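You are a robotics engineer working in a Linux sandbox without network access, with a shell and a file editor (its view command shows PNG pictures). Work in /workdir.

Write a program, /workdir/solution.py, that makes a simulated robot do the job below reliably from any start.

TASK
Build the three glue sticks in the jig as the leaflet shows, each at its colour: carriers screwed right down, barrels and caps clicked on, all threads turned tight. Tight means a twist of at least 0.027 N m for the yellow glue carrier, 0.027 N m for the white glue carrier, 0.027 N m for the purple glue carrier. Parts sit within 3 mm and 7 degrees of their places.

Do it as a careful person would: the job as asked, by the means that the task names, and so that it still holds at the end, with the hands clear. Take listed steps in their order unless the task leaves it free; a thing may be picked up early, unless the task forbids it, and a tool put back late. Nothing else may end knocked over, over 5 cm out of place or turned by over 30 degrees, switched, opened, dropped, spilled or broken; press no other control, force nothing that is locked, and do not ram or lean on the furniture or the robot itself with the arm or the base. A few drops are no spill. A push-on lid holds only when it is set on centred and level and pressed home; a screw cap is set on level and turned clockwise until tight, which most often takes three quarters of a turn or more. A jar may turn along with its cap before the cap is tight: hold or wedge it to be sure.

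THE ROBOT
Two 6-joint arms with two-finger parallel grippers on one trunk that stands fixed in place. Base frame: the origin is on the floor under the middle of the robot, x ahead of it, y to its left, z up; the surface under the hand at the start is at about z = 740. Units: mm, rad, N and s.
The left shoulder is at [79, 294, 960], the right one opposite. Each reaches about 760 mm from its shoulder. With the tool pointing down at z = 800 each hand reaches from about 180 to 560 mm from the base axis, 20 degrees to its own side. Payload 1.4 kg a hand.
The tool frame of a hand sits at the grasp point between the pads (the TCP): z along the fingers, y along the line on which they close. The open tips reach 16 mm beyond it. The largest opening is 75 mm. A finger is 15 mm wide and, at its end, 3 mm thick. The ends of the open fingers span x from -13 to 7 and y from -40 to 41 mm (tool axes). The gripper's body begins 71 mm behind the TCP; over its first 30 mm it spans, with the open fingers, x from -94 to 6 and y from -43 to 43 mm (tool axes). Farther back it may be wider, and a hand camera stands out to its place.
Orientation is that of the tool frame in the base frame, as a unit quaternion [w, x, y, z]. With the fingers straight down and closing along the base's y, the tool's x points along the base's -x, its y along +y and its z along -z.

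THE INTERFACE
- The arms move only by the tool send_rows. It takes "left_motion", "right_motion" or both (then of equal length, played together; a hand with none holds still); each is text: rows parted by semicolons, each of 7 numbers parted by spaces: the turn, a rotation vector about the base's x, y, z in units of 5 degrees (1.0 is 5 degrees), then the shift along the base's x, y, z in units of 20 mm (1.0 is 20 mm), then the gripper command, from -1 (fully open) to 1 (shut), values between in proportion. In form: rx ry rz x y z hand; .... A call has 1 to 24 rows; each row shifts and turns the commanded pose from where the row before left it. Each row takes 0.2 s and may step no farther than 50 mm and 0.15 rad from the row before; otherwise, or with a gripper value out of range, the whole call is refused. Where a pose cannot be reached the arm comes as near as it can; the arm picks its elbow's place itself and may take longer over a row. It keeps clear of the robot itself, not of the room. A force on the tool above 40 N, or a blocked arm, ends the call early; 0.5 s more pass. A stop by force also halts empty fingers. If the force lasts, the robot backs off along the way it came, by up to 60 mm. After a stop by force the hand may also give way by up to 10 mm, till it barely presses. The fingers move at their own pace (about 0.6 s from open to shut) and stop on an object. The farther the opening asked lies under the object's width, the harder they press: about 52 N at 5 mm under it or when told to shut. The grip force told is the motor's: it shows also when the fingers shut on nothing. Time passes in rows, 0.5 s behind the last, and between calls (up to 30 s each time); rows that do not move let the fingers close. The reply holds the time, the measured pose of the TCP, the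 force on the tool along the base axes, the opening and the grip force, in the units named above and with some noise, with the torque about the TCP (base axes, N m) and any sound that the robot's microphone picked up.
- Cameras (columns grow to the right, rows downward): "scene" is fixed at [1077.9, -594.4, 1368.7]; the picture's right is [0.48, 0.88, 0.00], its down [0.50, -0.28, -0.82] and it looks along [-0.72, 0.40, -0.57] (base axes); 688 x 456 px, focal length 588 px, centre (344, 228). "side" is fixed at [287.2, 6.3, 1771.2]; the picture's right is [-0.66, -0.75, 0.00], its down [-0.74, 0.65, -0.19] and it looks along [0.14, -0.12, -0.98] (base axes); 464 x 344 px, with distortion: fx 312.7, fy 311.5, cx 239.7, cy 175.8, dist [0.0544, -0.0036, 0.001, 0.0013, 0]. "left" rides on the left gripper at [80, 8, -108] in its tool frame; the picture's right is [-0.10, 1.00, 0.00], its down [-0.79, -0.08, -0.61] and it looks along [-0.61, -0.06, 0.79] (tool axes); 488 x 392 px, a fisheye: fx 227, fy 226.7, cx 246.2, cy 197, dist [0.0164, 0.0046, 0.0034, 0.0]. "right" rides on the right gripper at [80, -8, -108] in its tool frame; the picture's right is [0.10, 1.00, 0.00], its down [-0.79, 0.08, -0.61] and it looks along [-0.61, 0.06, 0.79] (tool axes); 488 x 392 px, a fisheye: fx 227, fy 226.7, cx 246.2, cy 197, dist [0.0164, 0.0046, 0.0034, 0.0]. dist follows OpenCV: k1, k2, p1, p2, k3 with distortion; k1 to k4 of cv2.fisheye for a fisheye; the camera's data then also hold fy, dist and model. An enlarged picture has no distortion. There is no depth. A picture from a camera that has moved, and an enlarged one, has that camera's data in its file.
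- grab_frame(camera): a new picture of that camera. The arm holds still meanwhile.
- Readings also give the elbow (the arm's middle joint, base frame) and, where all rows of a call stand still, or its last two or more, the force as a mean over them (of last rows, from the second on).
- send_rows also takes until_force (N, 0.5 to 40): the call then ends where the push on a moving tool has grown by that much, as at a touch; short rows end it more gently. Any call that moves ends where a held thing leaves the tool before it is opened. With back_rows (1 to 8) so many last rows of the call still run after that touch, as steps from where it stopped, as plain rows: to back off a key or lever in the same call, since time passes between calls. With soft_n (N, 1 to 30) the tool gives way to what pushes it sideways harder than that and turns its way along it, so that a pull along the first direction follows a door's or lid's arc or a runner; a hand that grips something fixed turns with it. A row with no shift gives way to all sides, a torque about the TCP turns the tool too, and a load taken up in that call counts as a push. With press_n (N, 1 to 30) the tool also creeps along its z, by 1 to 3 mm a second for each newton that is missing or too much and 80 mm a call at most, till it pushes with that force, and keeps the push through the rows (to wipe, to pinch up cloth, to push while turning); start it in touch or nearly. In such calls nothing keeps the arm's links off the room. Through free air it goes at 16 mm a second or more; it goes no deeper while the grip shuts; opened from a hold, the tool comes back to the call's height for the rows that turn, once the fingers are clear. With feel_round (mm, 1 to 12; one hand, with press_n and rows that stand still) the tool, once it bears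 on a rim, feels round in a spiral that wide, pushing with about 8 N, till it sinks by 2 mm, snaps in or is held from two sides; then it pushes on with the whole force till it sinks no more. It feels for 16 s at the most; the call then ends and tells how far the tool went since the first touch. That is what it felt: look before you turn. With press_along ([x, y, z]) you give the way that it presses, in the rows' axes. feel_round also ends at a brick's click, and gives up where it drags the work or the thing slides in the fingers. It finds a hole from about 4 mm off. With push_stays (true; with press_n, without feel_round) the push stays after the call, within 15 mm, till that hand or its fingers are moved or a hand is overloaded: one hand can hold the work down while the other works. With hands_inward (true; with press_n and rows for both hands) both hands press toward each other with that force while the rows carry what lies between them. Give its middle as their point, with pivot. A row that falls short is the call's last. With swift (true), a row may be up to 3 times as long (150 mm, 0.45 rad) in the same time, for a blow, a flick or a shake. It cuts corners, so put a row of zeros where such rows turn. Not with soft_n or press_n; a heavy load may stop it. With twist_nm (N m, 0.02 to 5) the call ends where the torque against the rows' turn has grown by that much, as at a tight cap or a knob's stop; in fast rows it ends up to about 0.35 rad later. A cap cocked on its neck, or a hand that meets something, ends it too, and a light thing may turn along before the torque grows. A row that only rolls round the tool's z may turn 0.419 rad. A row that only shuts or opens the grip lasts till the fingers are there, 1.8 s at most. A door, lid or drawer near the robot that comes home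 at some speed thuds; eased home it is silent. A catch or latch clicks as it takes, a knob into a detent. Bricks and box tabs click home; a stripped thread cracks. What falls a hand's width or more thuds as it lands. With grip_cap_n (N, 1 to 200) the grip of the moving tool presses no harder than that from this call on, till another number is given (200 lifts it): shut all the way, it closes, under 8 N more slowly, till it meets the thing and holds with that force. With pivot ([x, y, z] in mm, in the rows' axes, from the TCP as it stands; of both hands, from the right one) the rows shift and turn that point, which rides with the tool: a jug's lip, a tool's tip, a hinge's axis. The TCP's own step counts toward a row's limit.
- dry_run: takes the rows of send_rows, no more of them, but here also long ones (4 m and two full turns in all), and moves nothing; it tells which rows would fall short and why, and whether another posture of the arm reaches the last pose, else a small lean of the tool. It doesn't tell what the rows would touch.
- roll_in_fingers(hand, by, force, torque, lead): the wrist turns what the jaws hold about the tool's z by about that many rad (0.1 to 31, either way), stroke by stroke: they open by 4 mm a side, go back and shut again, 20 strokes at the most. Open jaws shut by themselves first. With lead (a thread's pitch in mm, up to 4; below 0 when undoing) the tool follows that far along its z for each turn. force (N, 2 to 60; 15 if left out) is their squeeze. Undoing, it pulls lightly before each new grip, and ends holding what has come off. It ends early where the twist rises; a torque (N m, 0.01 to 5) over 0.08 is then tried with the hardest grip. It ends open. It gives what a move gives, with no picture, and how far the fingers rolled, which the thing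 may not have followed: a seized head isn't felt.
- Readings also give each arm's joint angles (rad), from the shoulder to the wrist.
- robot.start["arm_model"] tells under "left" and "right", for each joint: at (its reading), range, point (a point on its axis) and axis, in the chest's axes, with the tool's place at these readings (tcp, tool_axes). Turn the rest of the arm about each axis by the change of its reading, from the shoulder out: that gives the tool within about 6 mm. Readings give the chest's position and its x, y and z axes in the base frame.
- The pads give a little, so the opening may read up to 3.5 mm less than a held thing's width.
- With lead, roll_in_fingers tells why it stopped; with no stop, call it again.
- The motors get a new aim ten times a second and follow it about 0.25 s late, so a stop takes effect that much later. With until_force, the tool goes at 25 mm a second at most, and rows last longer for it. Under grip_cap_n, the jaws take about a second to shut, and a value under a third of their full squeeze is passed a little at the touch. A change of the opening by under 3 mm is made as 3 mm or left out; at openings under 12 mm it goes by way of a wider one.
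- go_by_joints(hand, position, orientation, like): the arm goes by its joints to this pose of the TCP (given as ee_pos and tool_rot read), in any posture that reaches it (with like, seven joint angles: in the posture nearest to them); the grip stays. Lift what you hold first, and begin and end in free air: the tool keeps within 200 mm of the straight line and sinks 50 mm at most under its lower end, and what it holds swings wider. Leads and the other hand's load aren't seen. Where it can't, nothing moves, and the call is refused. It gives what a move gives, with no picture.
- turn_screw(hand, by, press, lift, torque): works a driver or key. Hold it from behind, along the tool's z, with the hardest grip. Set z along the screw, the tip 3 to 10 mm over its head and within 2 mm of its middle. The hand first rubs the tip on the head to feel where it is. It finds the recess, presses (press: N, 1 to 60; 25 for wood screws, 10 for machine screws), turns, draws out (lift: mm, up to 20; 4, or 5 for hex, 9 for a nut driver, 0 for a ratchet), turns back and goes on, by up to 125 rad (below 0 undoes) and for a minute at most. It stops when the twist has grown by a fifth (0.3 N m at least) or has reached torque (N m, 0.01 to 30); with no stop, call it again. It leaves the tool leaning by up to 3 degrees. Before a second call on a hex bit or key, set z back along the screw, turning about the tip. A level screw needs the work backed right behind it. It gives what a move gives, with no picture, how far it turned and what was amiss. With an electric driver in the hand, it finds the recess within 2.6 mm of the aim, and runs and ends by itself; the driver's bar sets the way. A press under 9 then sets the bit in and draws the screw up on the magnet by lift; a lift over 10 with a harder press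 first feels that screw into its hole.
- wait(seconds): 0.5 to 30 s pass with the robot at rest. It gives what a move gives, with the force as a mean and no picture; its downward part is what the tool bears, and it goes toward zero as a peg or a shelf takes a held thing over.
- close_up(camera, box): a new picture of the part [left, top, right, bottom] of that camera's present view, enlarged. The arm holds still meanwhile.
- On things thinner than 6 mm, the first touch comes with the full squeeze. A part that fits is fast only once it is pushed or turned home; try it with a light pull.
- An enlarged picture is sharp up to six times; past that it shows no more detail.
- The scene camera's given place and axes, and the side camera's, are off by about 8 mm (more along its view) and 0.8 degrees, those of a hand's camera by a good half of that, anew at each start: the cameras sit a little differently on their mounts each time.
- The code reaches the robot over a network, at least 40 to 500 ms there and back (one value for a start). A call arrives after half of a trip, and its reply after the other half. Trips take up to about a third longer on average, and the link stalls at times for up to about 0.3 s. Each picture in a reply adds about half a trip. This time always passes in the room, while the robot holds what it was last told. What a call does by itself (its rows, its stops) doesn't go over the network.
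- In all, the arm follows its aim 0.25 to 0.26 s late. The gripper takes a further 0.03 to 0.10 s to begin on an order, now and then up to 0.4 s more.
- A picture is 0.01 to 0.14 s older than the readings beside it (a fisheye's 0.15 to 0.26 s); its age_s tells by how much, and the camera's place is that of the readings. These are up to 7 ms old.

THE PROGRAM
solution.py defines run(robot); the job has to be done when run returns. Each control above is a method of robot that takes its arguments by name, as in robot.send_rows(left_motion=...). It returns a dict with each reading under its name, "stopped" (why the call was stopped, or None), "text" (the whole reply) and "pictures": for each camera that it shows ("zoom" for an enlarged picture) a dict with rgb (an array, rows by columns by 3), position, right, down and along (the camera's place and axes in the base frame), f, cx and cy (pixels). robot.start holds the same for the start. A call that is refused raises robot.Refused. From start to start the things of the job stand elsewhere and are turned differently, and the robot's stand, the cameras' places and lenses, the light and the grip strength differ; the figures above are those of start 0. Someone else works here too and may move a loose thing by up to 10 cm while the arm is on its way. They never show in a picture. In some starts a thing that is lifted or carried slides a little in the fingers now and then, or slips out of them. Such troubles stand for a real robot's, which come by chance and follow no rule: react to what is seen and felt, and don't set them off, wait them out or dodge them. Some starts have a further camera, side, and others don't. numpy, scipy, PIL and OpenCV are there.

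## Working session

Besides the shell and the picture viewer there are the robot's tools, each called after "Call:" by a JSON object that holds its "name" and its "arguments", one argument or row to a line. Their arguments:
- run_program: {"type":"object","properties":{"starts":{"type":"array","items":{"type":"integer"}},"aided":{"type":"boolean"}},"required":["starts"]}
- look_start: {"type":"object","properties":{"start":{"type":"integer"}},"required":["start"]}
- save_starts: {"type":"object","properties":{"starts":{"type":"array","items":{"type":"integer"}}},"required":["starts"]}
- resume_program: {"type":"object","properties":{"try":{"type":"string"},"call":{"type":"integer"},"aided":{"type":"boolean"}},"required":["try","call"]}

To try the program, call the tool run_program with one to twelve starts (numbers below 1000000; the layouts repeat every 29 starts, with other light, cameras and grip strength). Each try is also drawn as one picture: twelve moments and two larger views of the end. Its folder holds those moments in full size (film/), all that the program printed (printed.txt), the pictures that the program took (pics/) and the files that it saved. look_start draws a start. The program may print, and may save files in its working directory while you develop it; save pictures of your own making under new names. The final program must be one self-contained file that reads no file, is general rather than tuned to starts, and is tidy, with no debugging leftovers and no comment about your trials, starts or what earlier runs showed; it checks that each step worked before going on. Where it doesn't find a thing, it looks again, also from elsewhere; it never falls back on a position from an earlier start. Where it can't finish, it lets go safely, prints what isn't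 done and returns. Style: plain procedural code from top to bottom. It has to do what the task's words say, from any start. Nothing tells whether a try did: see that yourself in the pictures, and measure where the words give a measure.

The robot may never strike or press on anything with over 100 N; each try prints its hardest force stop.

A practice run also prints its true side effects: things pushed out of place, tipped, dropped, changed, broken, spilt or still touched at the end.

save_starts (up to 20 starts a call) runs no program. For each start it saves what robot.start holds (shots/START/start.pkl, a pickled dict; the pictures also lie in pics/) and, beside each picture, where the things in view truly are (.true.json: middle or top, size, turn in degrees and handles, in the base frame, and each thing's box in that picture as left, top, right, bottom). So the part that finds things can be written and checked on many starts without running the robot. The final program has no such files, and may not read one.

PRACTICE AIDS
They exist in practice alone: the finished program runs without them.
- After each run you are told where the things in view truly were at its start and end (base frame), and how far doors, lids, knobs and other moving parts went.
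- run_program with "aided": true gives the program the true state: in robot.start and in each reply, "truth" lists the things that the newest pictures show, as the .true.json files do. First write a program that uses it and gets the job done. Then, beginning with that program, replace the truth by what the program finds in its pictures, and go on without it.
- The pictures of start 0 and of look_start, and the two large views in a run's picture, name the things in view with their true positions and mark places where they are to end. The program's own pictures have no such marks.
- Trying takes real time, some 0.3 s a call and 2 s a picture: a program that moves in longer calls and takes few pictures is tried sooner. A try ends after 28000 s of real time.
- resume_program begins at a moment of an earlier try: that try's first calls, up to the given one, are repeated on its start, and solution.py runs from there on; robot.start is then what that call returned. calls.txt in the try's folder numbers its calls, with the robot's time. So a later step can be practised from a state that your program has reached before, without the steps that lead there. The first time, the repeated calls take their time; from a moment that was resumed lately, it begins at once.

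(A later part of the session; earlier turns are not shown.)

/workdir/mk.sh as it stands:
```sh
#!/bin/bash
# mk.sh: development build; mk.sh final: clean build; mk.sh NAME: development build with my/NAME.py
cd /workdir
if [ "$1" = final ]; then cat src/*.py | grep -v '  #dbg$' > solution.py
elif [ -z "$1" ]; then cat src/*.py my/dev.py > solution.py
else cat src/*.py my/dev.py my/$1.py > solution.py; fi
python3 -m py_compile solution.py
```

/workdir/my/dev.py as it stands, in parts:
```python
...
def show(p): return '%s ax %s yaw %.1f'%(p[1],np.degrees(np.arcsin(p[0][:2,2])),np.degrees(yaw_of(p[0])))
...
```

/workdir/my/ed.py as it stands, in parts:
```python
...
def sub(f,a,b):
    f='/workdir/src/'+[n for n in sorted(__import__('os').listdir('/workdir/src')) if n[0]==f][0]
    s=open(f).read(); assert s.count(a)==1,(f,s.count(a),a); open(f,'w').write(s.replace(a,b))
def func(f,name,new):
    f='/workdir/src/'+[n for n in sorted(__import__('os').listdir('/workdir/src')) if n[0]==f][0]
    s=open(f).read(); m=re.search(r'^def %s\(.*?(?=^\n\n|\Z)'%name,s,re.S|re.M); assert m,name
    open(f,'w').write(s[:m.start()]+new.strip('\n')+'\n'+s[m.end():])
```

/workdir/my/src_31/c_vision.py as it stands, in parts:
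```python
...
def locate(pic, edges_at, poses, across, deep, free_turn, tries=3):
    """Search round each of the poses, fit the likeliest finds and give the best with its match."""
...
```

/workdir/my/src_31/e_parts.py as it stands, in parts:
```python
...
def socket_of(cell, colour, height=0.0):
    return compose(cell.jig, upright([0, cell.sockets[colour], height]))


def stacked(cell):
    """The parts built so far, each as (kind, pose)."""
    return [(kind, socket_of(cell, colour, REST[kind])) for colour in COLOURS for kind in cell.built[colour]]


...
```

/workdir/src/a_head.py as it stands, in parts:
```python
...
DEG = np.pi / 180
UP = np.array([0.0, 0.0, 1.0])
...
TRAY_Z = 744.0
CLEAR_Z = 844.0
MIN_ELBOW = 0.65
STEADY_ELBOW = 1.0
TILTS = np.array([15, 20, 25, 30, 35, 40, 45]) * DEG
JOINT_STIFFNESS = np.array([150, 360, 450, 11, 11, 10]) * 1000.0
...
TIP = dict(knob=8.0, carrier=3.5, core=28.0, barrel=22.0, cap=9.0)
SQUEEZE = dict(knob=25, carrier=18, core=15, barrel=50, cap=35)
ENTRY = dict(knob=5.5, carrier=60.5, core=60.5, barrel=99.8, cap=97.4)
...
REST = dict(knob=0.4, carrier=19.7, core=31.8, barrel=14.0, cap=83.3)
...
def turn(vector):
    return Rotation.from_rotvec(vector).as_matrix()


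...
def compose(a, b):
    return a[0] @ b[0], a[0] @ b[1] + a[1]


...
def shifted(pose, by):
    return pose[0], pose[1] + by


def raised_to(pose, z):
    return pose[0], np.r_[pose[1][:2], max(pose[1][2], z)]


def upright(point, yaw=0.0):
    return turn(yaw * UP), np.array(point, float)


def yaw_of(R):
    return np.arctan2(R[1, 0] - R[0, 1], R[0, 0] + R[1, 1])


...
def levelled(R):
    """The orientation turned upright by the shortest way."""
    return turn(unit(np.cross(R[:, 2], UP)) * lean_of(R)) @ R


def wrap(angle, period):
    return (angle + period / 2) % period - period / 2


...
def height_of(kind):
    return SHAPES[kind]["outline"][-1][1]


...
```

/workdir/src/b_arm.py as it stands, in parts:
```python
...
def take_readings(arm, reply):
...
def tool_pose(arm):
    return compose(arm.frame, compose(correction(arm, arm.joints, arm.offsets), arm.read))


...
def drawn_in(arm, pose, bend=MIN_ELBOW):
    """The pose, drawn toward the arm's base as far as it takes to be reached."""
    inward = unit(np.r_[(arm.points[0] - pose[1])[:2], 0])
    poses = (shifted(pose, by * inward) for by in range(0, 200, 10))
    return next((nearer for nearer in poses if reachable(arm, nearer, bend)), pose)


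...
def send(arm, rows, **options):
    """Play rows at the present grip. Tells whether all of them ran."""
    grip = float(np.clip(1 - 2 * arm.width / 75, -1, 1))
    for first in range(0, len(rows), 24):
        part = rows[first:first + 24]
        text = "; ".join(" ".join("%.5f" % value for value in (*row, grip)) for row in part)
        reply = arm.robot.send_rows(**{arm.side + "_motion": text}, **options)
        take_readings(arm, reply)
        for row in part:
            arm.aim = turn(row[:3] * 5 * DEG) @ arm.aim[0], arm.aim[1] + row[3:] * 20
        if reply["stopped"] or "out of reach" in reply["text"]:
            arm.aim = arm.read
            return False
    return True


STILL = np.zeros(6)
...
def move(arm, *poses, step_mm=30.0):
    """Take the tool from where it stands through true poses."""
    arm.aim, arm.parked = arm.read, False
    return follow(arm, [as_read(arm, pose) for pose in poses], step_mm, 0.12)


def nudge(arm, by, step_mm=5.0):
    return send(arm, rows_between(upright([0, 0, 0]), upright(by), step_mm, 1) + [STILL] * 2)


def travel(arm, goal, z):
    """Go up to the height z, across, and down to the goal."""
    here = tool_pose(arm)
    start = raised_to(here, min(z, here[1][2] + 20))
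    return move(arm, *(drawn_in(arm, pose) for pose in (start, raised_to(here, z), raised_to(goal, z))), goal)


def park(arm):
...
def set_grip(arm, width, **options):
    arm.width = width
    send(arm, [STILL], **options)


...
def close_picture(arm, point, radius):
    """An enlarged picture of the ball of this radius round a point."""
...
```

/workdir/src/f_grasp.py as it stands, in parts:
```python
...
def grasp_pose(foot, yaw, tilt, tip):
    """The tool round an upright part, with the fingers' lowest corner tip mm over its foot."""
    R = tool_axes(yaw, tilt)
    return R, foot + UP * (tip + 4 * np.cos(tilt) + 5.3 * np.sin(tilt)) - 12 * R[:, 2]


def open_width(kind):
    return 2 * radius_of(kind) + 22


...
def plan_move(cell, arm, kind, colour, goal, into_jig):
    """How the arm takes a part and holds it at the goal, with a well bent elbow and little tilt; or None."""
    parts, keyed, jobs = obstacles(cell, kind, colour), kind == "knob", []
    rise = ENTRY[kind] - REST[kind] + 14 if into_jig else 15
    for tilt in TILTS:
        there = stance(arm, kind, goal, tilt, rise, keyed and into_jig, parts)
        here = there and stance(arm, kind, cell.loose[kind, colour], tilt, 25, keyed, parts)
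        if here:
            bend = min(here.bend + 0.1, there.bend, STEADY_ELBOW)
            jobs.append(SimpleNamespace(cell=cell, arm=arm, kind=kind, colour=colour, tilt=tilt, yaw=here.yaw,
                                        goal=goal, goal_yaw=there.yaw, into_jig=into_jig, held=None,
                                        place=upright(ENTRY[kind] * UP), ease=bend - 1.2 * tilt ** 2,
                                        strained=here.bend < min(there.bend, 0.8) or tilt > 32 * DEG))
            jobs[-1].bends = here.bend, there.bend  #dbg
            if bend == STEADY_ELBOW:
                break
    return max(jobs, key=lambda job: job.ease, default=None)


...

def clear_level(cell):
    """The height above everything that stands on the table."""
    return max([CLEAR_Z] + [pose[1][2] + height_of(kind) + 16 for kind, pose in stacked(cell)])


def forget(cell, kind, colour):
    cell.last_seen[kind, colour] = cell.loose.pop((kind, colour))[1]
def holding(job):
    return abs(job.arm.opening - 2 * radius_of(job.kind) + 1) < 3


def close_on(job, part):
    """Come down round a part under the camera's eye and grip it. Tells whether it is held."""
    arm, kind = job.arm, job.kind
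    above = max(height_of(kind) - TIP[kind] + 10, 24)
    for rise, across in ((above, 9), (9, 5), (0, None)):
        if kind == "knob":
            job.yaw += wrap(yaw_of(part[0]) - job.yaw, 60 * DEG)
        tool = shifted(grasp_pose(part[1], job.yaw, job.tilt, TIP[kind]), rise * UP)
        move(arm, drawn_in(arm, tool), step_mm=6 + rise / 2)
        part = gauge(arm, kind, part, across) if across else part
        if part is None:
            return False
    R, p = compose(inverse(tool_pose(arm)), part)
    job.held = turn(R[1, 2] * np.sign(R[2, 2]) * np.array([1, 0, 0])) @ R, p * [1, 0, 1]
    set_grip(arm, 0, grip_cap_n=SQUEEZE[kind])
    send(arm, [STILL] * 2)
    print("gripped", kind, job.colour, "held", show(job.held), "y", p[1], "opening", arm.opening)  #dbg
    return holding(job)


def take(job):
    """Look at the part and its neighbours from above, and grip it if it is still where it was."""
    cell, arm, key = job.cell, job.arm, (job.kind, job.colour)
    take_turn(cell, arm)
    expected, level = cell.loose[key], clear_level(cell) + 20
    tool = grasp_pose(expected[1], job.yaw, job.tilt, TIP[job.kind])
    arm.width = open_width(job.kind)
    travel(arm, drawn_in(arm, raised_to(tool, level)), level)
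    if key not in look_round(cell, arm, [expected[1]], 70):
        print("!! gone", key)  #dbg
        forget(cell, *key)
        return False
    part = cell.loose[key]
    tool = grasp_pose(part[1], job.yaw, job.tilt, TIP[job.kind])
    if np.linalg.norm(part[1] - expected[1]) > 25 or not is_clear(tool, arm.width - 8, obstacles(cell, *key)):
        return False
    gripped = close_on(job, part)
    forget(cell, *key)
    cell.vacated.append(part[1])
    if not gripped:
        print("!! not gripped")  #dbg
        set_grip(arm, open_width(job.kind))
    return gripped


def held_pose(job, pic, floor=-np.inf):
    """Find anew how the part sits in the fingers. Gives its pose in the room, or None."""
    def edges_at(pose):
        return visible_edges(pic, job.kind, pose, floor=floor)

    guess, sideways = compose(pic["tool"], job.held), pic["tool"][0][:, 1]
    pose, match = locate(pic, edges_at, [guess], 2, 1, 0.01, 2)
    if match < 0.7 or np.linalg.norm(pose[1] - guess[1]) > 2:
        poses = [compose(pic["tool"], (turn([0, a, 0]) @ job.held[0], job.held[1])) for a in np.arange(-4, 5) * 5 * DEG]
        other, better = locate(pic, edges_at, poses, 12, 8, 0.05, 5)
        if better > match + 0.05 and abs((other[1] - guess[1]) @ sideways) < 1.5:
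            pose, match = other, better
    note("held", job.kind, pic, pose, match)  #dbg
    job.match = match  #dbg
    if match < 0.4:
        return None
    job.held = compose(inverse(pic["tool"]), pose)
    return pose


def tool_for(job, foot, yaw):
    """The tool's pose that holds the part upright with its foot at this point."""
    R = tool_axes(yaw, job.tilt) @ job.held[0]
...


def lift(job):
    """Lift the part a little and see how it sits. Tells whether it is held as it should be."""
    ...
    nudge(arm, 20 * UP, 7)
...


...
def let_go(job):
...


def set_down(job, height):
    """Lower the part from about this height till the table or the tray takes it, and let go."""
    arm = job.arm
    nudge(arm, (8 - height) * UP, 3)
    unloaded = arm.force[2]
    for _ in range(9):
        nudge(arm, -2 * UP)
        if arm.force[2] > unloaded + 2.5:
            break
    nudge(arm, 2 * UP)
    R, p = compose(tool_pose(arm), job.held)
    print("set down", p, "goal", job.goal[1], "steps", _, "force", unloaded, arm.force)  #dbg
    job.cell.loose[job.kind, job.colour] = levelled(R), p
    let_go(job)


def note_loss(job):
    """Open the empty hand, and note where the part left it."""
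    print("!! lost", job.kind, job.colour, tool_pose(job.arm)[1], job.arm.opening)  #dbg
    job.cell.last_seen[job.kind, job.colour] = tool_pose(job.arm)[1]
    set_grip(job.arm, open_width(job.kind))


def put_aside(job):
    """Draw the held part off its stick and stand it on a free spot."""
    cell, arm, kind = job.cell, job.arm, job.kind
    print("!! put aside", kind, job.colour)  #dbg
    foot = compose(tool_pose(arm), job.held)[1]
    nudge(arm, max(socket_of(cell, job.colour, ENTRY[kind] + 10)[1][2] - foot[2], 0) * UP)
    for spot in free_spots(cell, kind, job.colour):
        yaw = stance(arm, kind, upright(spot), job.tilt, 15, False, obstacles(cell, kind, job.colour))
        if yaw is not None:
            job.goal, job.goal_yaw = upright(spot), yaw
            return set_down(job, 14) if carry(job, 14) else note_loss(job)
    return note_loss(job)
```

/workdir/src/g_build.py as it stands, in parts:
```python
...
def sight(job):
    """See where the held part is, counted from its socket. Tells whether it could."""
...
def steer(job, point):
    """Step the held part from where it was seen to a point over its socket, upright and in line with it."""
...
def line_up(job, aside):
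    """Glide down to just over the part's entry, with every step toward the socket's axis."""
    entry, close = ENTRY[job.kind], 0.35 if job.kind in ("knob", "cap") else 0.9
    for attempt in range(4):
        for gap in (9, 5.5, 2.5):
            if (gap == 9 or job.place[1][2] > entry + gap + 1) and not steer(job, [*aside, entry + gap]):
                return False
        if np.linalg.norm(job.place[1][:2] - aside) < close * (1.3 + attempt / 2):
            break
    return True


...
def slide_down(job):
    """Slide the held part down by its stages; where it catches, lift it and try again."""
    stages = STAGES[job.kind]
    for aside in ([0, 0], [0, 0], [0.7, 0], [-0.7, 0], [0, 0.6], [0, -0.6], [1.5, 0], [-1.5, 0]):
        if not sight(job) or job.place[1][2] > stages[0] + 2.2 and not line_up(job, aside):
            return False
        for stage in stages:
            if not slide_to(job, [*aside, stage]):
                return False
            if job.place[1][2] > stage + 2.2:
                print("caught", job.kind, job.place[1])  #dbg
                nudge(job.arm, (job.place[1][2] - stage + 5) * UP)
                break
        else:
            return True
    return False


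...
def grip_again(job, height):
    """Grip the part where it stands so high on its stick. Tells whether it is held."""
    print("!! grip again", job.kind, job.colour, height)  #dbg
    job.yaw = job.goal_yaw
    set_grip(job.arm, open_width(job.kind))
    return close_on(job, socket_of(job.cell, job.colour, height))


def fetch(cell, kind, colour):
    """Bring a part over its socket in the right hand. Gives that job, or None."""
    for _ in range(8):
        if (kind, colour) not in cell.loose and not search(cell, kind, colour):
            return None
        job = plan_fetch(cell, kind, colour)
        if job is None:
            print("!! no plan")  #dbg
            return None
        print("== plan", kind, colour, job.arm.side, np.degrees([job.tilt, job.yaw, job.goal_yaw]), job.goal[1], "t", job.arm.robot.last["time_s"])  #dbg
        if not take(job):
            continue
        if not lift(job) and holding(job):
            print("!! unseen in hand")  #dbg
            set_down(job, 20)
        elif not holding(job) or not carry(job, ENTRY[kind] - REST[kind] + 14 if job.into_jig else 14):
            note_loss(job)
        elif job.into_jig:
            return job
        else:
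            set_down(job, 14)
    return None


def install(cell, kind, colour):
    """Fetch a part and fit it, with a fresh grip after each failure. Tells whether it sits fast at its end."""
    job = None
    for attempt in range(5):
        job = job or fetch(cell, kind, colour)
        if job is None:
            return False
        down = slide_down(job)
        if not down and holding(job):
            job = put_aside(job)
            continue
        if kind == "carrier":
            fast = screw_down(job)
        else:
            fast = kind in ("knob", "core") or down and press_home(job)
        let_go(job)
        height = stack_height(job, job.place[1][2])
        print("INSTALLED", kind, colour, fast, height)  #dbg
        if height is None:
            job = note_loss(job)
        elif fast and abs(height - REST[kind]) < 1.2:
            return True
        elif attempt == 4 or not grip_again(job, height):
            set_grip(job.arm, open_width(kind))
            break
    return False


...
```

```bash
cd /workdir && cat src/e_parts.py my/dev.py my/ed.py my/sm.py my/lg.sh my/dist.py; ls my; ls; ls runs 2>/dev/null | tail
```

```text
# ---------------------------------------------------------------- finding the parts

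def colour_at(pic, points):
    """The colour that most of these points show, or None."""
    uv = project(pic, points)
    uv = uv[in_view(pic, uv) & ~behind_hand(pic, points)]
    if len(uv) < 8:
        return None
    red, blue = hues(sample(pic["rgb"], uv[None])[0])
    yellow, purple = (blue < -0.36) & (red > 0), (blue > 0.08) & (red + blue > 0.3)
    shares = dict(yellow=yellow.mean(), purple=purple.mean(), white=(~yellow & ~purple & (red > -0.14)).mean())
    colour = max(shares, key=shares.get)
    return colour if shares[colour] > 0.55 else None


def colour_of(pic, kind, pose):
    body = 17.0 if kind == "knob" else height_of(kind)
    points = np.vstack([circle(0.7 * radius_of(kind), share * body)[:, :3] for share in (0.35, 0.6, 0.85)])
    return colour_at(pic, points @ pose[0].T + pose[1])


def read_labels(arm, jig):
    """Each colour's socket as its place along the jig, from the labels; or None."""
    near, far, half = LABEL
    label = plane_grid((near + 3, far - 2), (3 - half, half - 2), 0.0, 2.0).reshape(-1, 3)
    for swing in (0, 25, -25):
        move(arm, viewpoint(arm, jig[1], swing * DEG, away=170))
        found = sight_jig(arm, jig, 16)
        if found:
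            pic, (R, p) = found
            places = {colour_at(pic, (label + [0, y, 0]) @ R.T + p): y for y in (-SOCKET_PITCH, 0.0, SOCKET_PITCH)}
            if set(places) == set(COLOURS):
                return places
    return None


def socket_of(cell, colour, height=0.0):
    return compose(cell.jig, upright([0, cell.sockets[colour], height]))


def stacked(cell):
    """The parts built so far, each as (kind, pose)."""
    return [(kind, socket_of(cell, colour, REST[kind])) for colour in COLOURS for kind in cell.built[colour]]


def scan(pic, kind, centre, half):
    """Where parts of this kind seem to stand in the square round centre, each as (weight, pose)."""
    def edges_at(pose):
        return visible_edges(pic, kind, pose)

    grid = plane_grid((-half, half), (-half, half), 0.0, 2.0)
    poses = [upright(centre, yaw) for yaw in (np.arange(4) * 15 * DEG if kind == "knob" else [0.0])]
    scores = []
    for R, p in poses:
        edges = part_edges(kind, R.T @ (pic["position"] - p))
        edges = edges[~hidden(edges[:, :3] @ R.T + p, pic["position"], kind, (R, p))]
        scores.append([edge_scores(pic, edges[::1 + len(edges) // 70], (R, p), row) for row in grid])
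    which, scores = np.argmax(scores, axis=0), np.max(scores, axis=0)
    finds = []
    for _ in range(5):
        at = np.unravel_index(scores.argmax(), scores.shape)
        if scores[at] < 0.4:
            break
        spin = 0.2 if kind == "knob" else 1e-4
        pose, match = fit(pic, edges_at, shifted(poses[which[at]], grid[at]), [5, 5, 0.3], [0.01, 0.01, spin], (6, 4, 3))
        shown = in_view(pic, image_edges(pic, edges_at(pose), pose)[0])
        if match > 0.55 and shown.mean() > 0.8 and abs(pose[1][2] - centre[2]) < 14 and lean_of(pose[0]) < 6 * DEG:
            finds.append(((match - 0.45) * shown.sum(), pose))
        scores[np.linalg.norm(grid - grid[at], axis=2) < 22] = 0
    return finds


def in_line(eye, kind, pose, point):
    """Whether the line of sight to a point passes through a part."""
    axis = pose[1] + np.linspace(0, height_of(kind), 12)[:, None] * pose[0][:, 2]
    return np.linalg.norm(np.cross(axis - eye, unit(point - eye)), axis=1).min() < radius_of(kind)


def look_round(cell, arm, centres, half):
    """Note where loose parts stand in the squares round these centres. Gives those that were seen."""
    wanted = {(kind, colour) for kind in KINDS for colour in COLOURS if kind not in cell.built[colour]}
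    finds = []
    for centre in centres:
        centre = np.r_[centre[:2], TRAY_Z]
        pic = close_picture(arm, centre + 25 * UP, half + 25)
        note("scan", "-", pic, centre, half)  #dbg
        for kind in {kind for kind, _ in wanted}:
            finds += [(weight, kind, colour_of(pic, kind, pose), pose) for weight, pose in scan(pic, kind, centre, half)]
    seen, taken = set(), stacked(cell)
    for weight, kind, colour, pose in sorted(finds, key=lambda find: -find[0]):
        middle = pose[1] + min(height_of(kind) / 2, 15) * UP
        if (kind, colour) in wanted - seen and not any(in_line(pic["position"], *part, middle) for part in taken):
            known = cell.loose.get((kind, colour))
            if known is None or np.linalg.norm(known[1] - pose[1]) < 25 or weight > cell.weights[kind, colour] * 0.8:
                cell.loose[kind, colour], cell.weights[kind, colour] = pose, weight
                seen.add((kind, colour))
                taken.append((kind, pose))
    print("seen", arm.side, [(k, c, int(cell.weights[k, c]), cell.loose[k, c][1].round().tolist()) for k, c in sorted(seen)])  #dbg
    return seen


def take_turn(cell, arm):
    """Clear the other arm out of this one's way."""
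    park(cell.left if arm is cell.right else cell.right)


def survey(cell, centre):
    """Look from above over the table round a point."""
    arm, centre = cell.right, np.r_[centre[:2], TRAY_Z]
    take_turn(cell, arm)
    arm.width = 75
    travel(arm, viewpoint(arm, centre, tilt=12 * DEG, away=280), CLEAR_Z + 70)
    return look_round(cell, arm, centre + plane_grid((-120, 121), (-120, 121), 0.0, 120.0).reshape(-1, 3), 75)


def search(cell, kind, colour):
    """Look for a part where it was last, by its like, and then all over the work place."""
    alike = [pose[1] for (other, _), pose in cell.loose.items() if other == kind]
    first = [cell.last_seen[kind, colour]] if (kind, colour) in cell.last_seen else alike[:1]
    sides = (1, -1) if KINDS.index(kind) < 3 else (-1, 1)
    rest = [cell.jig[1] + [x, side * y, 0] for side in sides for x, y in ((0, 270), (-90, 330), (70, 330), (-60, 60))]
    return any((kind, colour) in survey(cell, centre) for centre in first + rest)


def gauge(arm, kind, guess, across):
    """A standing part's pose from a close picture, or None."""
    half = height_of(kind) / 2
    pic = close_picture(arm, guess[1] + half * UP, max(half, 16) + across + 6)
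    spin = 0.1 if kind == "knob" else 1e-4
    pose, match = locate(pic, lambda at: visible_edges(pic, kind, at), [guess], across, across, [0.005, 0.005, spin])
    note("gauge", kind, pic, pose, match)  #dbg
    print("gauge", kind, show(pose), "%.2f" % match)  #dbg
    return pose if match > 0.5 else None


import pickle, time, traceback, sys
NCALL=[0]
np.set_printoptions(precision=2,suppress=True,linewidth=200)
def extra(r): return ' | '.join(l for l in r['text'].split('\n') if not l.startswith(('left_','right_','time_s','chest','right joints','left joints','stops so far')))
class Rec:
    def __init__(s,robot): s.r=robot; s.start=robot.start; s.Refused=robot.Refused; s.say=False; s.last=robot.start; s.reply=robot.start; s.log=open('calls_full.txt','w',buffering=1)
    def __getattr__(s,n):
        def f(**k):
            r=getattr(s.r,n)(**k); NCALL[0]+=1; s.reply=r
            if 'time_s' in r and 'right_ee_pos' in r:
                s.last=r
                h=k.get('hand') or ('left' if 'left_motion' in k else 'right')
                t=' '.join(map(str,('  [%d %.0fs]'%(BASE[0]+NCALL[0],r['time_s']),n,h[0],{a:b for a,b in k.items() if 'motion' not in a},r[h+'_ee_pos'],'F',r[h+'_ft_force'],'T',r[h+'_torque'],'op',r[h+'_opening'],r[h+'_finger_force'],r['stopped'] or '',extra(r)[:400])))
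                s.log.write(t+'\n')
                if s.say or r['stopped'] or extra(r): print(t)
            elif 'heard' in r.get('text',''): print('PICTURE HEARD',r['text'])
            return r
        return f
def truth(r): return {t['name']:t for t in r.get('truth',[])}
NAMES={'knob':'twist knob','carrier':'glue carrier','core':'glue core','barrel':'stick barrel','cap':'sample cap'}
real_run=run
def run(robot):
    sys.stdout=open('out.txt','w',buffering=1)
    robot=Rec(robot); t0=time.time()
    try: (globals().get('body') or real_run)(robot)
    except Exception: traceback.print_exc(file=sys.stdout)
    print('END real %.0f cpu %.0f sim %.0f calls %d'%(time.time()-t0,time.process_time(),robot.last['time_s'],NCALL[0]))
def strip(o):
    if isinstance(o,dict): return {k:strip(v) for k,v in o.items() if k not in('tones','edges','fingers','robot')}
    if isinstance(o,SimpleNamespace): return SimpleNamespace(**strip(vars(o)))
    if isinstance(o,(list,tuple)): return type(o)(strip(v) for v in o)
    return o
NN=[0,None]
def note(*a):
    a=list(strip(a)); same=a[2]['rgb'] is NN[1]; NN[1]=a[2]['rgb']
    a[2]['rgb']=None if same else cv2.imencode('.png',a[2]['rgb'],[cv2.IMWRITE_PNG_COMPRESSION,1])[1]
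    a[2]['call']=BASE[0]+NCALL[0]
    with open('notes.pkl','ab') as f: pickle.dump(a,f)
    print('#%d'%NN[0],end=' '); NN[0]+=1
BASE=[0]
def checkpoint(name,state):
    print('CHECKPOINT',name,'call',BASE[0]+NCALL[0]); pickle.dump((BASE[0]+NCALL[0],strip(state)),open('ck_%s.pkl'%name,'wb'))
def restore(robot,run,name):
    BASE[0],state=pickle.load(open('/workdir/runs/%s/ck_%s.pkl'%(run,name),'rb'))
    def fix(o):
        if isinstance(o,SimpleNamespace):
            if hasattr(o,'side'): o.robot=robot
            for v in list(vars(o).values()): fix(v)
        elif isinstance(o,dict): [fix(v) for v in o.values()]
        elif isinstance(o,(list,tuple)): [fix(v) for v in o]
    fix(state); return state
def show(p): return '%s ax %s yaw %.1f'%(p[1],np.degrees(np.arcsin(p[0][:2,2])),np.degrees(yaw_of(p[0])))
PROBE=False
import re
def sub(f,a,b):
    f='/workdir/src/'+[n for n in sorted(__import__('os').listdir('/workdir/src')) if n[0]==f][0]
    s=open(f).read(); assert s.count(a)==1,(f,s.count(a),a); open(f,'w').write(s.replace(a,b))
def func(f,name,new):
    f='/workdir/src/'+[n for n in sorted(__import__('os').listdir('/workdir/src')) if n[0]==f][0]
    s=open(f).read(); m=re.search(r'^def %s\(.*?(?=^\n\n|\Z)'%name,s,re.S|re.M); assert m,name
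    open(f,'w').write(s[:m.start()]+new.strip('\n')+'\n'+s[m.end():])
import sys,glob,re
for d in sorted(glob.glob('/workdir/runs/%03d_start*'%int(sys.argv[1]))):
    try: L=open(d+'/out.txt').read().split('\n')
    except Exception: print(d,'no out'); continue
    ins=[l.split() for l in L if l.startswith('INSTALLED')]
    print(d.split('/')[-1],'inst',len(ins),'bad',[' '.join(i[1:4])+' '+i[4][:5] for i in ins if i[3]!='True' or i[4]=='None'],'plans',sum(l.startswith('== plan') for l in L),'left',sum(l.startswith('== plan') and 'left' in l for l in L),
      'sights',sum(' sight ' in l for l in L),'caught',[l.split()[1] for l in L if l.startswith('caught')],'press',[l.split()[1] for l in L if l.startswith('pressed')],[l for l in L if l.startswith('END')])
    shown=0
    for i,l in enumerate(L):
        if shown<9 and ((l.startswith('  [') and not l.endswith('heard: snap')) or l.startswith(('Not done','!!','PICTURE')) or 'Error' in l or 'Refused' in l) or l.startswith('Not done'): shown+=1; print('    L%d'%(i+1),re.sub(' +',' ',re.sub(r'T \[.*?\] ','',l))[:int(sys.argv[2]) if len(sys.argv)>2 else 200])
#!/bin/bash
# lg.sh RUN START FROM TO : compact log lines
sed -n "$3,$4p" /workdir/runs/$(printf %03d $1)_start$2/out.txt | sed -e 's/\(#[0-9]* \)*#\([0-9]*\) */#\2 /' -e 's/  */ /g' -e 's/\([0-9]\.[0-9][0-9]\)[0-9]*/\1/g' | cut -c1-${5:-170}
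import re,glob,sys,numpy as np
sys.path.insert(0,'/workdir/my')
np.set_printoptions(precision=1,suppress=True)
vec=lambda s:np.array(s.split(),float)
for d in sorted(sum((glob.glob('/workdir/runs/%03d_start*'%int(r)) for r in sys.argv[1:]),[])):
    seen={}; out=[]; held=None; side=None
    for i,l in enumerate(open(d+'/out.txt')):
        if l.startswith('== plan'): kind,col,side=l.split()[2:5]; held=None
        if 'seen ' in l:
            for k,c,w,p in eval(l[l.index('['):]):
                if (k,c) in seen and np.hypot(*(np.array(p)-seen[k,c])[:2])>16: out.append('L%d MOVED %s %s %s->%s'%(i+1,k,c,seen[k,c][:2],p[:2]))
                seen[k,c]=np.array(p)
        if l.startswith('set down'): seen[kind,col]=vec(re.search(r'\[(.*?)\]',l)[1])
        m=re.search(r'(held|lifted) \[(.*?)\]',l)
        if m:
            h=vec(m[2])
            if held is not None and np.linalg.norm(h-held)>(3.5 if m[1]=='lifted' else 1.2): out.append('L%d slid %s %s %s'%(i+1,kind,m[1],h-held))
            held=h
    print(d.split('/')[-1],out)
a.png
b.png
base.py
cal2.py
cam.py
dbg.py
dev.py
dist.py
dist2.py
e1.py
e10.py
e11.py
e12.py
e13.py
e14.py
e15.py
e16.py
e17.py
e18.py
e2.py
e3.py
e4.py
e5.py
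e6.py
e7.py
e8.py
e9.py
e_drop.py
e_h2.py
e_h3.py
e_h4.py
e_hunt.py
ed.py
f1.py
f2.py
f3.py
f4.py
f5.py
f6.py
fing.pkl
fit0.py
fs.py
jigcal.py
k1.py
kcal.py
kin.py
lay.py
lay2.py
lg.sh
logs.py
pl.py
pl0.txt
pl1.txt
pl55.txt
pl70.txt
reach.py
sf2.py
shapecal.py
shapefit.py
shapes.pkl
sheet.py
sheet_scene_0.png
sheet_scene_12.png
sheet_scene_24.png
sm.py
src_31
src_old
t1.py
t2.py
tile.py
vn.py
x.py
__pycache__
mk.sh
my
pics
runs
shots
solution.py
src
start0
037_start22
037_start23
037_start24
037_start26
037_start27
037_start35
037_start36
037_start39
037_start44
037_start72
```

```bash
cd /workdir && python3 my/dist.py 37 31 30 | cut -c1-600; for s in 14 72 101; do grep -n "CHECKPOINT core" runs/037_start$s/out.txt; done
```

```text
307:CHECKPOINT core_yellow call 765
339:CHECKPOINT core_purple call 849
368:CHECKPOINT core_white call 918
485:CHECKPOINT core_white call 1221
297:CHECKPOINT core_yellow call 734
335:CHECKPOINT core_purple call 897
357:CHECKPOINT core_white call 952
502:CHECKPOINT core_yellow call 1234
266:CHECKPOINT core_yellow call 669
304:CHECKPOINT core_purple call 824
337:CHECKPOINT core_white call 976
357:CHECKPOINT core_yellow call 1092
367:CHECKPOINT core_white call 1182
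378:CHECKPOINT core_purple call 1274Traceback (most recent call last):
  File "/workdir/my/dist.py", line 17, in <module>
    if held is not None and np.linalg.norm(h-held)>(3.5 if m[1]=='lifted' else 1.2): out.append('L%d slid %s %s %s'%(i+1,kind,m[1],h-held))
                                                                                                                         ^^^^
NameError: name 'kind' is not defined
```

```bash
cd /workdir && sed -i 's/held=None; side=None/held=None; side=None; kind=col=None/' my/dist.py && python3 my/dist.py 37 31 2>&1| cut -c1-700; bash my/lg.sh 37 14 307 400 200
```

```text
031_start12 ['L348 slid core lifted [ 3.4 -0.2 15.8]']
031_start14 ['L157 MOVED carrier white [456. -62.]->[831.0, 421.0]']
031_start30 []
031_start37 ['L119 MOVED carrier white [409. 168.]->[444.0, 228.0]', 'L134 slid carrier held [-0.6  0.1  1.2]', 'L331 slid barrel held [-0.7  0.   1.3]']
031_start40 []
031_start41 ['L238 slid barrel held [-0.5  0.4  4.1]']
031_start43 ['L251 slid barrel held [-2.7  0.1  0.8]', 'L252 slid barrel held [ 2.7 -0.2 -1. ]', 'L255 slid barrel held [-15.3   0.3   0.3]', 'L258 slid barrel held [10.6  0.3 -2.5]', 'L305 MOVED cap purple [ 451. -433.]->[521.0, -507.0]']
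031_start50 []
037_start101 ['L285 slid core held [10.5 -0.2 16.2]', 'L317 slid core lifted [ 4.2 -0.1 14.2]', 'L343 slid core lifted [-3.9  0.4 -2.5]']
037_start14 ['L241 MOVED carrier purple [477. 268.]->[495.0, 202.0]', 'L345 slid core lifted [2.  0.  3.5]', 'L397 slid barrel held [-0.4  0.1  1.1]']
037_start22 ['L288 slid core lifted [5.8 0.  1.9]', 'L368 slid barrel held [-0.8  0.   1.5]']
037_start23 []
037_start24 ['L186 slid carrier held [-0.8  0.2  1.1]', 'L237 slid core held [ 1.1 -0.1 -0.9]', 'L246 slid core lifted [-3.  -0.2 -3.6]', 'L345 slid barrel held [ 0.6 -0.  -1.2]']
037_start26 ['L390 slid barrel held [-0.5  0.1  1.1]']
037_start27 ['L136 MOVED carrier white [373. 177.]->[378.0, 119.0]', 'L205 slid carrier held [-0.9  0.1  1.3]', 'L375 slid barrel held [-0.8 -0.1  1.5]']
037_start35 []
037_start36 ['L136 slid carrier lifted [ 3.6 -0.1  0.9]', 'L142 slid carrier held [-0.6  0.1  1.1]', 'L311 slid barrel held [-0.6  0.1  1.2]', 'L315 slid barrel held [ 0.9 -0.1 -1.9]', 'L316 slid barrel held [-0.8  0.2  1.9]']
037_start39 ['L62 slid knob lifted [-2.1  0.1 -2.9]', 'L366 slid barrel held [-0.6  0.1  1.4]', 'L367 slid barrel held [ 0.7 -0.1 -1.4]']
037_start44 ['L383 slid barrel held [-0.6  0.1  1.4]']
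037_start72 ['L319 slid core held [ 9.3  0.4 -1. ]']
CHECKPOINT core_yellow call 765
== plan core yellow left [ 30. -23.44 -42.55] [452.82 -60.22 743.95] t 1436.8
#323 seen left [('core', 'purple', 70, [604.0, 141.0, 744.0]), ('core', 'yellow', 70, [578.0, 70.0, 744.0])]
#324 gauge core [577.23 69.13 744.32] ax [-0.15 -0.02] yaw 0.0 0.94
#325 gauge core [577.24 69.1 744.39] ax [-0.11 -0.12] yaw -0.0 0.99
gripped core yellow held [21.23 0. 48.68] ax [-29.66 -0. ] yaw 23.3 y 0.58 opening 23.6
#326 lifted [20.4 -0.18 47.54] ax [-30.07 0.12] yaw 22.8 0.99
set down [455.08 -61. 740.62] goal [452.82 -60.22 743.95] steps 8 force 0.6 [-4.3 3.9 0.9]
== plan core yellow right [25. 31.17 28.83] [555.51 -27.24 785.43] t 1485.0
#327 seen right [('core', 'yellow', 68, [453.0, -58.0, 744.0])]
#328 gauge core [453.47 -56.09 741.44] ax [-0.18 -0.33] yaw -0.0 0.93
#329 gauge core [453.74 -56.3 740.89] ax [-0.13 -0.22] yaw -0.0 0.95
gripped core yellow held [17.6 -0. 48.49] ax [-24.98 -0.02] yaw -31.1 y -0.60 opening 23.4
#330 lifted [16.98 -0.05 48.21] ax [-24.89 0.03] yaw -31.3 0.98
#331 !! put aside core yellow
lifted [16.98 -0.05 48.21] ax [-24.89 0.03] yaw -31.3 0.98
set down [449.77 -59.34 741.12] goal [453.3 -57.73 743.78] steps 5 force 1.0 [-2. -1.3 1.7]
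== plan core yellow right [25. 31.69 28.83] [555.51 -27.24 785.43] t 1532.7
#332 seen right [('core', 'yellow', 70, [450.0, -60.0, 744.0])]
#333 gauge core [450.27 -60.33 741.25] ax [-0.18 -0.35] yaw -0.0 0.93
#334 gauge core [449.72 -59.29 741.08] ax [-0.07 -0.25] yaw -0.0 0.92
gripped core yellow held [17.83 0. 50.91] ax [-24.63 -0.03] yaw -31.6 y 0.18 opening 23.2
#335 lifted [17.67 0.29 49.44] ax [-24.89 -0.44] yaw -29.8 0.96
moving [-0.67 -0.64 -0.73]
#337 sight [-3.41 -0.24 74.93] lean [-0.25 -0.32] yaw -2.4 m 0.98 0.99 held [17.64 0.33 49.34] F [-6.6 -2.9 -2. ]
moving [-0.67 -0.38 -1.63]
#339 sight [-2.6 -2.52 66.35] lean [ 0.15 -0.08] yaw -2.6 m 1.00 0.99 held [17.67 0.33 49.34] F [5.5 3.5 1. ]
#341 sight [ 0.44 -0.96 65.27] lean [-0.31 -0.38] yaw -2.6 m 0.99 0.99 held [17.69 0.31 49.32] F [-8.2 -4.4 -2.8]
#343 sight [-0.2 -1.29 49.11] lean [0.44 0.03] yaw -2.6 m 1.00 0.99 held [17.65 0.35 49.35] F [8.8 5.3 0.1]
#345 sight [ 2.27 0.18 33.67] lean [ 0.25 -0.09] yaw -2.6 m 0.99 0.97 held [17.63 0.34 49.4 ] F [ 4.8 1.8 -0.2]
#347 free core [ 0.52 -0.38 31.66] lean [0.24 0.07] m 0.99 0.98
INSTALLED core yellow True 31.65
CHECKPOINT core_purple call 849
== plan core purple left [ 30. -16.36 -42.8 ] [449.57 -60.37 743.82] t 1565.3
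#348 seen left [('core', 'purple', 75, [603.0, 142.0, 744.0])]
#349 gauge core [602.92 141.14 743.87] ax [-0.06 -0.19] yaw -0.0 0.92
#350 gauge core [602.74 140.81 743.73] ax [-0.06 -0.11] yaw -0.0 0.98
gripped core purple held [21.03 -0. 47.69] ax [-30.06 -0.03] yaw 16.3 y -0.73 opening 23.6
#351 lifted [23.01 0.01 51.2 ] ax [-29.72 -0.04] yaw 16.3 0.96
set down [450.2 -60.24 740.83] goal [449.57 -60.37 743.82] steps 6 force 1.0 [-3.6 3.6 1.6]
== plan core purple right [15. 31.57 13.24] [ 557.88 -182.76 786.73] t 1612.6
#352 seen right [('core', 'purple', 62, [449.0, -58.0, 744.0])]
#353 gauge core [448.81 -55.69 740.82] ax [-0.02 -0.2 ] yaw -0.0 0.95
#354 gauge core [448.63 -55.47 740.48] ax [ 0.06 -0.18] yaw -0.0 0.97
gripped core purple held [10.91 0. 52.11] ax [-14.88 -0.01] yaw -31.7 y 0.14 opening 23.2
#355 lifted [ 9.39 0.05 50.51] ax [-14.77 0.08] yaw -32.3 0.99
#357 sight [ 4.05 5.21 79.56] lean [-0.49 -0.18] yaw -18.2 m 0.99 0.97 held [ 9.1 0.1 50.79] F [0.3 0.6 0.5]
#359 sight [-3.06 1.95 66.12] lean [0.47 0.1 ] yaw -18.2 m 0.99 1.00 held [ 9.14 0.07 50.84] F [6.2 1.7 0.3]
#361 sight [ 0.88 -1.27 64.75] lean [0.14 0.05] yaw -18.2 m 0.99 0.99 held [ 9.15 0.09 50.87] F [-5.8 -2.1 -1.5]
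#363 sight [ 1.51 -1.15 68.68] lean [-0.01 -0.02] yaw -18.2 m 1.00 0.97 held [ 9.19 0.08 50.83] F [-1.7 -0.6 -1.1]
#365 sight [-1.65 -1.79 65.24] lean [0.38 0.12] yaw -18.2 m 0.99 1.00 held [ 9.11 0.05 50.9 ] F [5.9 0.9 0.7]
#367 sight [ 1.7 0.54 64.85] lean [-0.03 -0.03] yaw -18.2 m 0.99 0.98 held [ 9.17 0.07 50.89] F [-5.4 -1.7 -1.6]
#369 sight [-1.95 -0.28 67.51] lean [0.31 0.04] yaw -18.2 m 0.99 0.97 held [ 9.16 0.07 50.88] F [6.2 1.8 0.6]
#371 sight [ 1.54 0.53 68.68] lean [-0.16 -0.03] yaw -18.2 m 1.00 0.98 held [ 9.14 0.07 50.86] F [-6.4 -1.5 -1.8]
#373 sight [-1.27 -0.08 59.47] lean [0.45 0.09] yaw -18.2 m 1.00 0.99 held [ 9.17 0.07 50.82] F [ 7. 1. -0.1]
#375 sight [ 1.38 0.5 56.08] lean [0.06 0. ] yaw -18.2 m 0.99 0.99 held [ 9.21 0.04 50.8 ] F [0.2 0. 1.6]
#377 sight [-0.94 -0.07 48.34] lean [0.45 0.04] yaw -18.2 m 0.97 1.00 held [ 9.32 0.06 50.68] F [ 5.8 0.7 -0.6]
#379 sight [ 0.7 0.28 35.32] lean [0.2 0.01] yaw -18.2 m 0.97 0.96 held [ 9.34 0.07 50.62] F [-5.6 -0.8 0. ]
#381 sight [ 1.39 0.37 31.26] lean [ 0.03 -0.02] yaw -18.2 m 0.97 0.92 held [ 9.12 0.05 50.73] F [4.9 2.3 2.8]
#383 free core [ 0.86 0.25 31.26] lean [0.29 0.16] m 0.97 0.90
INSTALLED core purple True 31.25
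CHECKPOINT core_white call 918
== plan core white left [ 30. -8.1 -42.64] [449.02 -57.85 743.86] t 1669.8
#384 seen left [('core', 'white', 73, [628.0, 213.0, 744.0])]
#385 gauge core [627.23 212.15 744.04] ax [-0.21 -0.22] yaw 0.0 0.91
#386 gauge core [627.56 212.35 743.79] ax [-0.14 -0.26] yaw 0.0 0.97
gripped core white held [20.22 0. 48.91] ax [-29.67 -0.03] yaw 8.3 y 0.11 opening 23.2
#387 lifted [19.16 -0.15 47.68] ax [-29.68 0.05] yaw 8.0 0.98
set down [476.21 -81.59 757.25] goal [449.02 -57.85 743.86] steps 8 force 9.4 [ 2.2 -1.3 9.2]
 [945 1717s] send_rows l {} [463.0, -44.8, 793.2] F [1.1, -0.3, -1.0] T [-0.05, 0.04, -0.04] op 37.9 0.1 heard: thud, thud
== plan core white right [20. 27.69 21.27] [ 555.76 -106.93 785.45] t 1717.3
#388 seen right []
!! gone ('core', 'white')
#397 seen right []
#406 seen right []
#415 seen right []
#424 seen right []
#433 seen right []
#442 seen right [('barrel', 'purple', 115, [577.0, -486.0, 744.0]), ('barrel', 'white', 113, [551.0, -337.0, 744.0]), ('barrel', 'yellow', 113, [565.0, -412.0, 744.0]), ('cap', 'purple', 53, [449.0, -
#451 seen right [('barrel', 'purple', 111, [576.0, -487.0, 744.0]), ('barrel', 'white', 123, [548.0, -338.0, 744.0]), ('barrel', 'yellow', 120, [562.0, -413.0, 744.0]), ('cap', 'purple', 51, [448.0, -
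#460 seen right [('barrel', 'purple', 106, [577.0, -487.0, 744.0]), ('barrel', 'white', 120, [549.0, -338.0, 744.0]), ('barrel', 'yellow', 122, [563.0, -412.0, 744.0]), ('cap', 'yellow', 56, [463.0, -
#469 seen right [('barrel', 'white', 113, [552.0, -338.0, 744.0]), ('cap', 'white', 69, [436.0, -357.0, 744.0])]
CHECKPOINT barrel_yellow call 1040
== plan barrel yellow right [ 30. -12.61 28.82] [556.06 -26.98 767.47] t 1795.2
#470 seen right [('barrel', 'yellow', 46, [566.0, -413.0, 744.0])]
#471 gauge barrel [ 561.65 -411.64 746.96] ax [0.06 0.7 ] yaw 0.0 0.84
#472 gauge barrel [ 561.03 -413.52 746.3 ] ax [0.54 0.61] yaw 0.0 0.89
gripped barrel yellow held [13.88 0. 36.19] ax [-30.43 0.09] yaw 12.8 y 0.78 opening 30.1
#473 lifted [12.81 -0.24 36.14] ax [-29.69 0.49] yaw 11.3 0.88
#475 sight [ 1.49 0.06 115.55] lean [ 0.18 -0.08] yaw -17.9 m 1.00 0.82 held [12.92 -0.24 35.77] F [-7.8 -4.8 -2.2]
#477 sight [ -2.54 -2.12 104.17] lean [0.96 0.34] yaw -17.8 m 0.98 0.93 held [12.47 -0.12 36.91] F [ 5.5 2.9 -0.2]
#479 sight [ 1.04 -0.41 101.31] lean [-0.07 -0.14] yaw -17.9 m 0.99 0.91 held [12.32 -0.14 37.29] F [5. 2.6 0.5]
#481 sight [ 0.8 0.28 94.3 ] lean [-0.25 -0.17] yaw -17.8 m 0.99 0.91 held [12.37 -0.11 37.22] F [5.4 3.1 0.2]
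#483 sight [ 0.37 0.38 40.17] lean [-0.36 -0.3 ] yaw -17.8 m 0.91 0.92 held [12.73 -0.15 36.39] F [ 0.5 -0.1 0.1]
```

```bash
cd /workdir && cp -r src my/src_37 && cat > my/x.py <<'EOF'
import sys; sys.path.insert(0,'/workdir/my')
from ed import *
sub('a','CLEAR_Z = 844.0','CLEAR_Z = 844.0\nHEADROOM = 26.0')
sub('a','SQUEEZE = dict(knob=25, carrier=18, core=15,','SQUEEZE = dict(knob=25, carrier=18, core=22,')
sub('b','''        reply = arm.robot.send_rows(**{arm.side + "_motion": text}, **options)
        take_readings(arm, reply)
''','''        try:
            reply = arm.robot.send_rows(**{arm.side + "_motion": text}, **options)
        except arm.robot.Refused:
            print("!! refused", text)  #dbg
            return False
        take_readings(arm, reply)
''')
sub('b','''    return move(arm, *(drawn_in(arm, pose) for pose in (start, raised_to(here, z), raised_to(goal, z))), goal)''',
'''    return move(arm, drawn_in(arm, start), *(drawn_in(arm, raised_to(pose, z), EASY_ELBOW) for pose in (here, goal)), goal)''')
sub('a','MIN_ELBOW = 0.65\n','MIN_ELBOW = 0.65\nEASY_ELBOW = 0.8\n')
sub('f','strained=here.bend < min(there.bend, 0.8)','strained=here.bend < min(there.bend, EASY_ELBOW)')
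func('f','clear_level','''
def clear_level(cell):
    """The height above everything that stands on the table, with room for a part that slides in the fingers."""
    tops = [pose[1][2] + height_of(kind) for kind, pose in stacked(cell)]
    return max([TRAY_Z + height_of("barrel")] + tops) + HEADROOM
''')
sub('f','''def close_on(job, part):''','''def close_on(job, part, yaw):''')
sub('f','''            job.yaw += wrap(yaw_of(part[0]) - job.yaw, 60 * DEG)
        tool = shifted(grasp_pose(part[1], job.yaw, job.tilt, TIP[kind]), rise * UP)''','''            yaw += wrap(yaw_of(part[0]) - yaw, 60 * DEG)
        tool = shifted(grasp_pose(part[1], yaw, job.tilt, TIP[kind]), rise * UP)''')
sub('f','''    expected, level = cell.loose[key], clear_level(cell) + 20
''','''    expected, level = cell.loose[key], clear_level(cell) + 10
''')
sub('f','travel(arm, drawn_in(arm, raised_to(tool, level)), level)','travel(arm, drawn_in(arm, raised_to(tool, level), EASY_ELBOW), level)')
sub('f','''    gripped = close_on(job, part)
''','''    job.origin, gripped = part, close_on(job, part, job.yaw)
''')
sub('f','''        poses = [compose(pic["tool"], (turn([0, a, 0]) @ job.held[0], job.held[1])) for a in np.arange(-4, 5) * 5 * DEG]
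        other, better = locate(pic, edges_at, poses, 12, 8, 0.05, 5)''','''        poses = [compose(pic["tool"], compose((turn([0, swing, 0]), np.zeros(3)), compose(job.held, upright(-slide * UP))))
                 for swing in np.arange(-4, 5) * 5 * DEG for slide in (0, 16)]
        other, better = locate(pic, edges_at, poses, 12, 8, 0.05, 5)''')
func('f','lift','''
def see_held(job):
    """Look how the part sits in the fingers. Tells whether it is held and seen."""
    arm, half = job.arm, height_of(job.kind) / 2
    middle = compose(tool_pose(arm), job.held)[1] + (half - 6) * UP
    seen = holding(job) and held_pose(job, close_picture(arm, middle, max(half, 16) + 20)) is not None
    print("lifted", show(job.held), seen and "%.2f" % job.match)  #dbg
    return seen
''')
func('f','carry','''
def carry(job, goal, yaw, height):
    """Bring the part so high over a goal, with a look at it before it comes down. Tells whether it is still held."""
    arm = job.arm
    over = tool_for(job, np.r_[goal[1][:2], clear_level(job.cell)], yaw)
    for _ in range(2):
        if travel(arm, drawn_in(arm, over, EASY_ELBOW), over[1][2]):
            break
    see_held(job)
    if holding(job) and not move(arm, tool_for(job, goal[1] + height * UP, yaw), step_mm=15):
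        send(arm, [STILL] * 4)
    return holding(job)
''')
func('f','set_down','''
def set_down(job, spot, yaw):
    """Carry the part to a spot, lower it till the table or the tray takes it, and let go."""
    arm = job.arm
    if not carry(job, spot, yaw, 14):
        return note_loss(job)
    nudge(arm, -6 * UP, 3)
    unloaded = arm.force[2]
    for _ in range(10):
        nudge(arm, -2 * UP)
        if arm.force[2] > unloaded + 2.5:
            break
    nudge(arm, 2 * UP)
    R, p = compose(tool_pose(arm), job.held)
    print("set down", p, "goal", spot[1], "steps", _, "force", unloaded, arm.force)  #dbg
    job.cell.loose[job.kind, job.colour] = levelled(R), p
    let_go(job)
''')
func('f','put_aside','''
def put_back(job):
    """Draw the held part off its stick and stand it where it was taken."""
    print("!! put back", job.kind, job.colour)  #dbg
    foot = compose(tool_pose(job.arm), job.held)[1]
    nudge(job.arm, max(socket_of(job.cell, job.colour, ENTRY[job.kind] + 10)[1][2] - foot[2], 0) * UP)
    set_down(job, job.origin, job.yaw)
''')
# note_loss must be defined anywhere; order by use
sub('g','''    job.yaw = job.goal_yaw
    set_grip(job.arm, open_width(job.kind))
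    return close_on(job, socket_of(job.cell, job.colour, height))''','''    set_grip(job.arm, open_width(job.kind))
    return close_on(job, socket_of(job.cell, job.colour, height), job.goal_yaw)''')
sub('g','''        if not lift(job) and holding(job):
            print("!! unseen in hand")  #dbg
            set_down(job, 20)
        elif not holding(job) or not carry(job, ENTRY[kind] - REST[kind] + 14 if job.into_jig else 14):
            note_loss(job)
        elif job.into_jig:
            return job
        else:
            set_down(job, 14)
''','''        nudge(job.arm, 20 * UP, 7)
        seen = see_held(job)
        if not holding(job):
            note_loss(job)
        elif not seen:
            print("!! unseen in hand")  #dbg
            set_down(job, job.origin, job.yaw)
        elif not job.into_jig:
            set_down(job, job.goal, job.goal_yaw)
        elif carry(job, job.goal, job.goal_yaw, ENTRY[kind] - REST[kind] + 14):
            return job
        else:
            note_loss(job)
''')
sub('g','job = put_aside(job)','job = put_back(job)')
sub('g','''        if not sight(job) or job.place[1][2] > stages[0] + 2.2 and not line_up(job, aside):
            return False
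''','''        if not sight(job):
            return False
        started = job.place[1][2] < stages[0] + 2.2 and np.hypot(*job.place[1][:2]) < 4
        if not started and not line_up(job, aside):
            return False
''')
sub('g','''    entry, close = ENTRY[job.kind], 0.35 if job.kind in ("knob", "cap") else 0.9
''','''    entry, close = ENTRY[job.kind], 0.35 if job.kind in ("knob", "cap") else 0.9
    if job.place[1][2] < entry + 1 and not steer(job, [*job.place[1][:2], entry + 9]):
        return False
''')
EOF
python3 my/x.py && ./mk.sh && grep -n "CLEAR_Z" src/*.py
```

```text
src/a_head.py:16:CLEAR_Z = 844.0
src/b_arm.py:162:        arm.parked = travel(arm, (tool_axes(outward, 15 * DEG), place), CLEAR_Z + 70)
src/d_jig.py:30:        if pose[1][2] > CLEAR_Z + 66 and reachable(arm, pose):
src/e_parts.py:114:    travel(arm, viewpoint(arm, centre, tilt=12 * DEG, away=280), CLEAR_Z + 70)
```

```bash
cd /workdir && cat > my/x.py <<'EOF'
import sys; sys.path.insert(0,'/workdir/my')
from ed import *
func('b','travel','''
def travel(arm, goal, z):
    """Go up to the height z, across, and down to the goal."""
    here = tool_pose(arm)
    way = [raised_to(here, level) for level in np.arange(z, here[1][2], -28)[::-1]] + [raised_to(goal, z)]
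    return move(arm, *(drawn_in(arm, pose, EASY_ELBOW) for pose in way), goal)
''')
sub('a','CLEAR_Z = 844.0\n','VIEW_Z = 912.0\n')
sub('b','CLEAR_Z + 70','VIEW_Z')
sub('e','CLEAR_Z + 70','VIEW_Z')
sub('d','CLEAR_Z + 66','VIEW_Z')
EOF
python3 my/x.py && ./mk.sh && cp src/f_grasp.py /tmp/f.py && sed -n 1,40p my/pl.py
```

```text
from reach import *
import dbg,sys
def cell_of(s):
    r,R,L=setup(s); T=things(s)
    jig=upright(blue_plate(r.start['pictures']['scene']),0)
    cell=SimpleNamespace(right=R,left=L,jig=jig,sockets=dict(yellow=80.,white=0.,purple=-80.),loose={},weights={},last_seen={},vacated=[],built={c:[] for c in COLOURS})
    for k in KINDS:
        for c in COLOURS:
            t=T[c+' '+NAMES[k]]; cell.loose[k,c]=upright([*t['centre'][:2],744.],t['yaw']*DEG)
    return cell
if __name__=='__main__':
  pass
  for s in range(int(sys.argv[1]),29,2):
    cell=cell_of(s); out=[]
    for step,kind in enumerate(KINDS):
        for colour in sorted(COLOURS, key=lambda c: distance(cell.right, cell.loose.get((kind, c), cell.jig)[1])):
            o=''
            for _ in range(3):
                job=plan_fetch(cell,kind,colour)
                if job is None: o+='NONE'; break
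                o+=job.arm.side[0]+'%d(%d,%d)'%(round(job.tilt/DEG),*np.round(np.array(job.bends)*10))
                cell.vacated.append(cell.loose.pop((kind,colour))[1])
                if job.into_jig: cell.built[colour].append(kind); break
                cell.loose[kind,colour]=job.goal
            out.append(o)
    print(s,cell.jig[1][:2],' '.join(out),flush=True)
```

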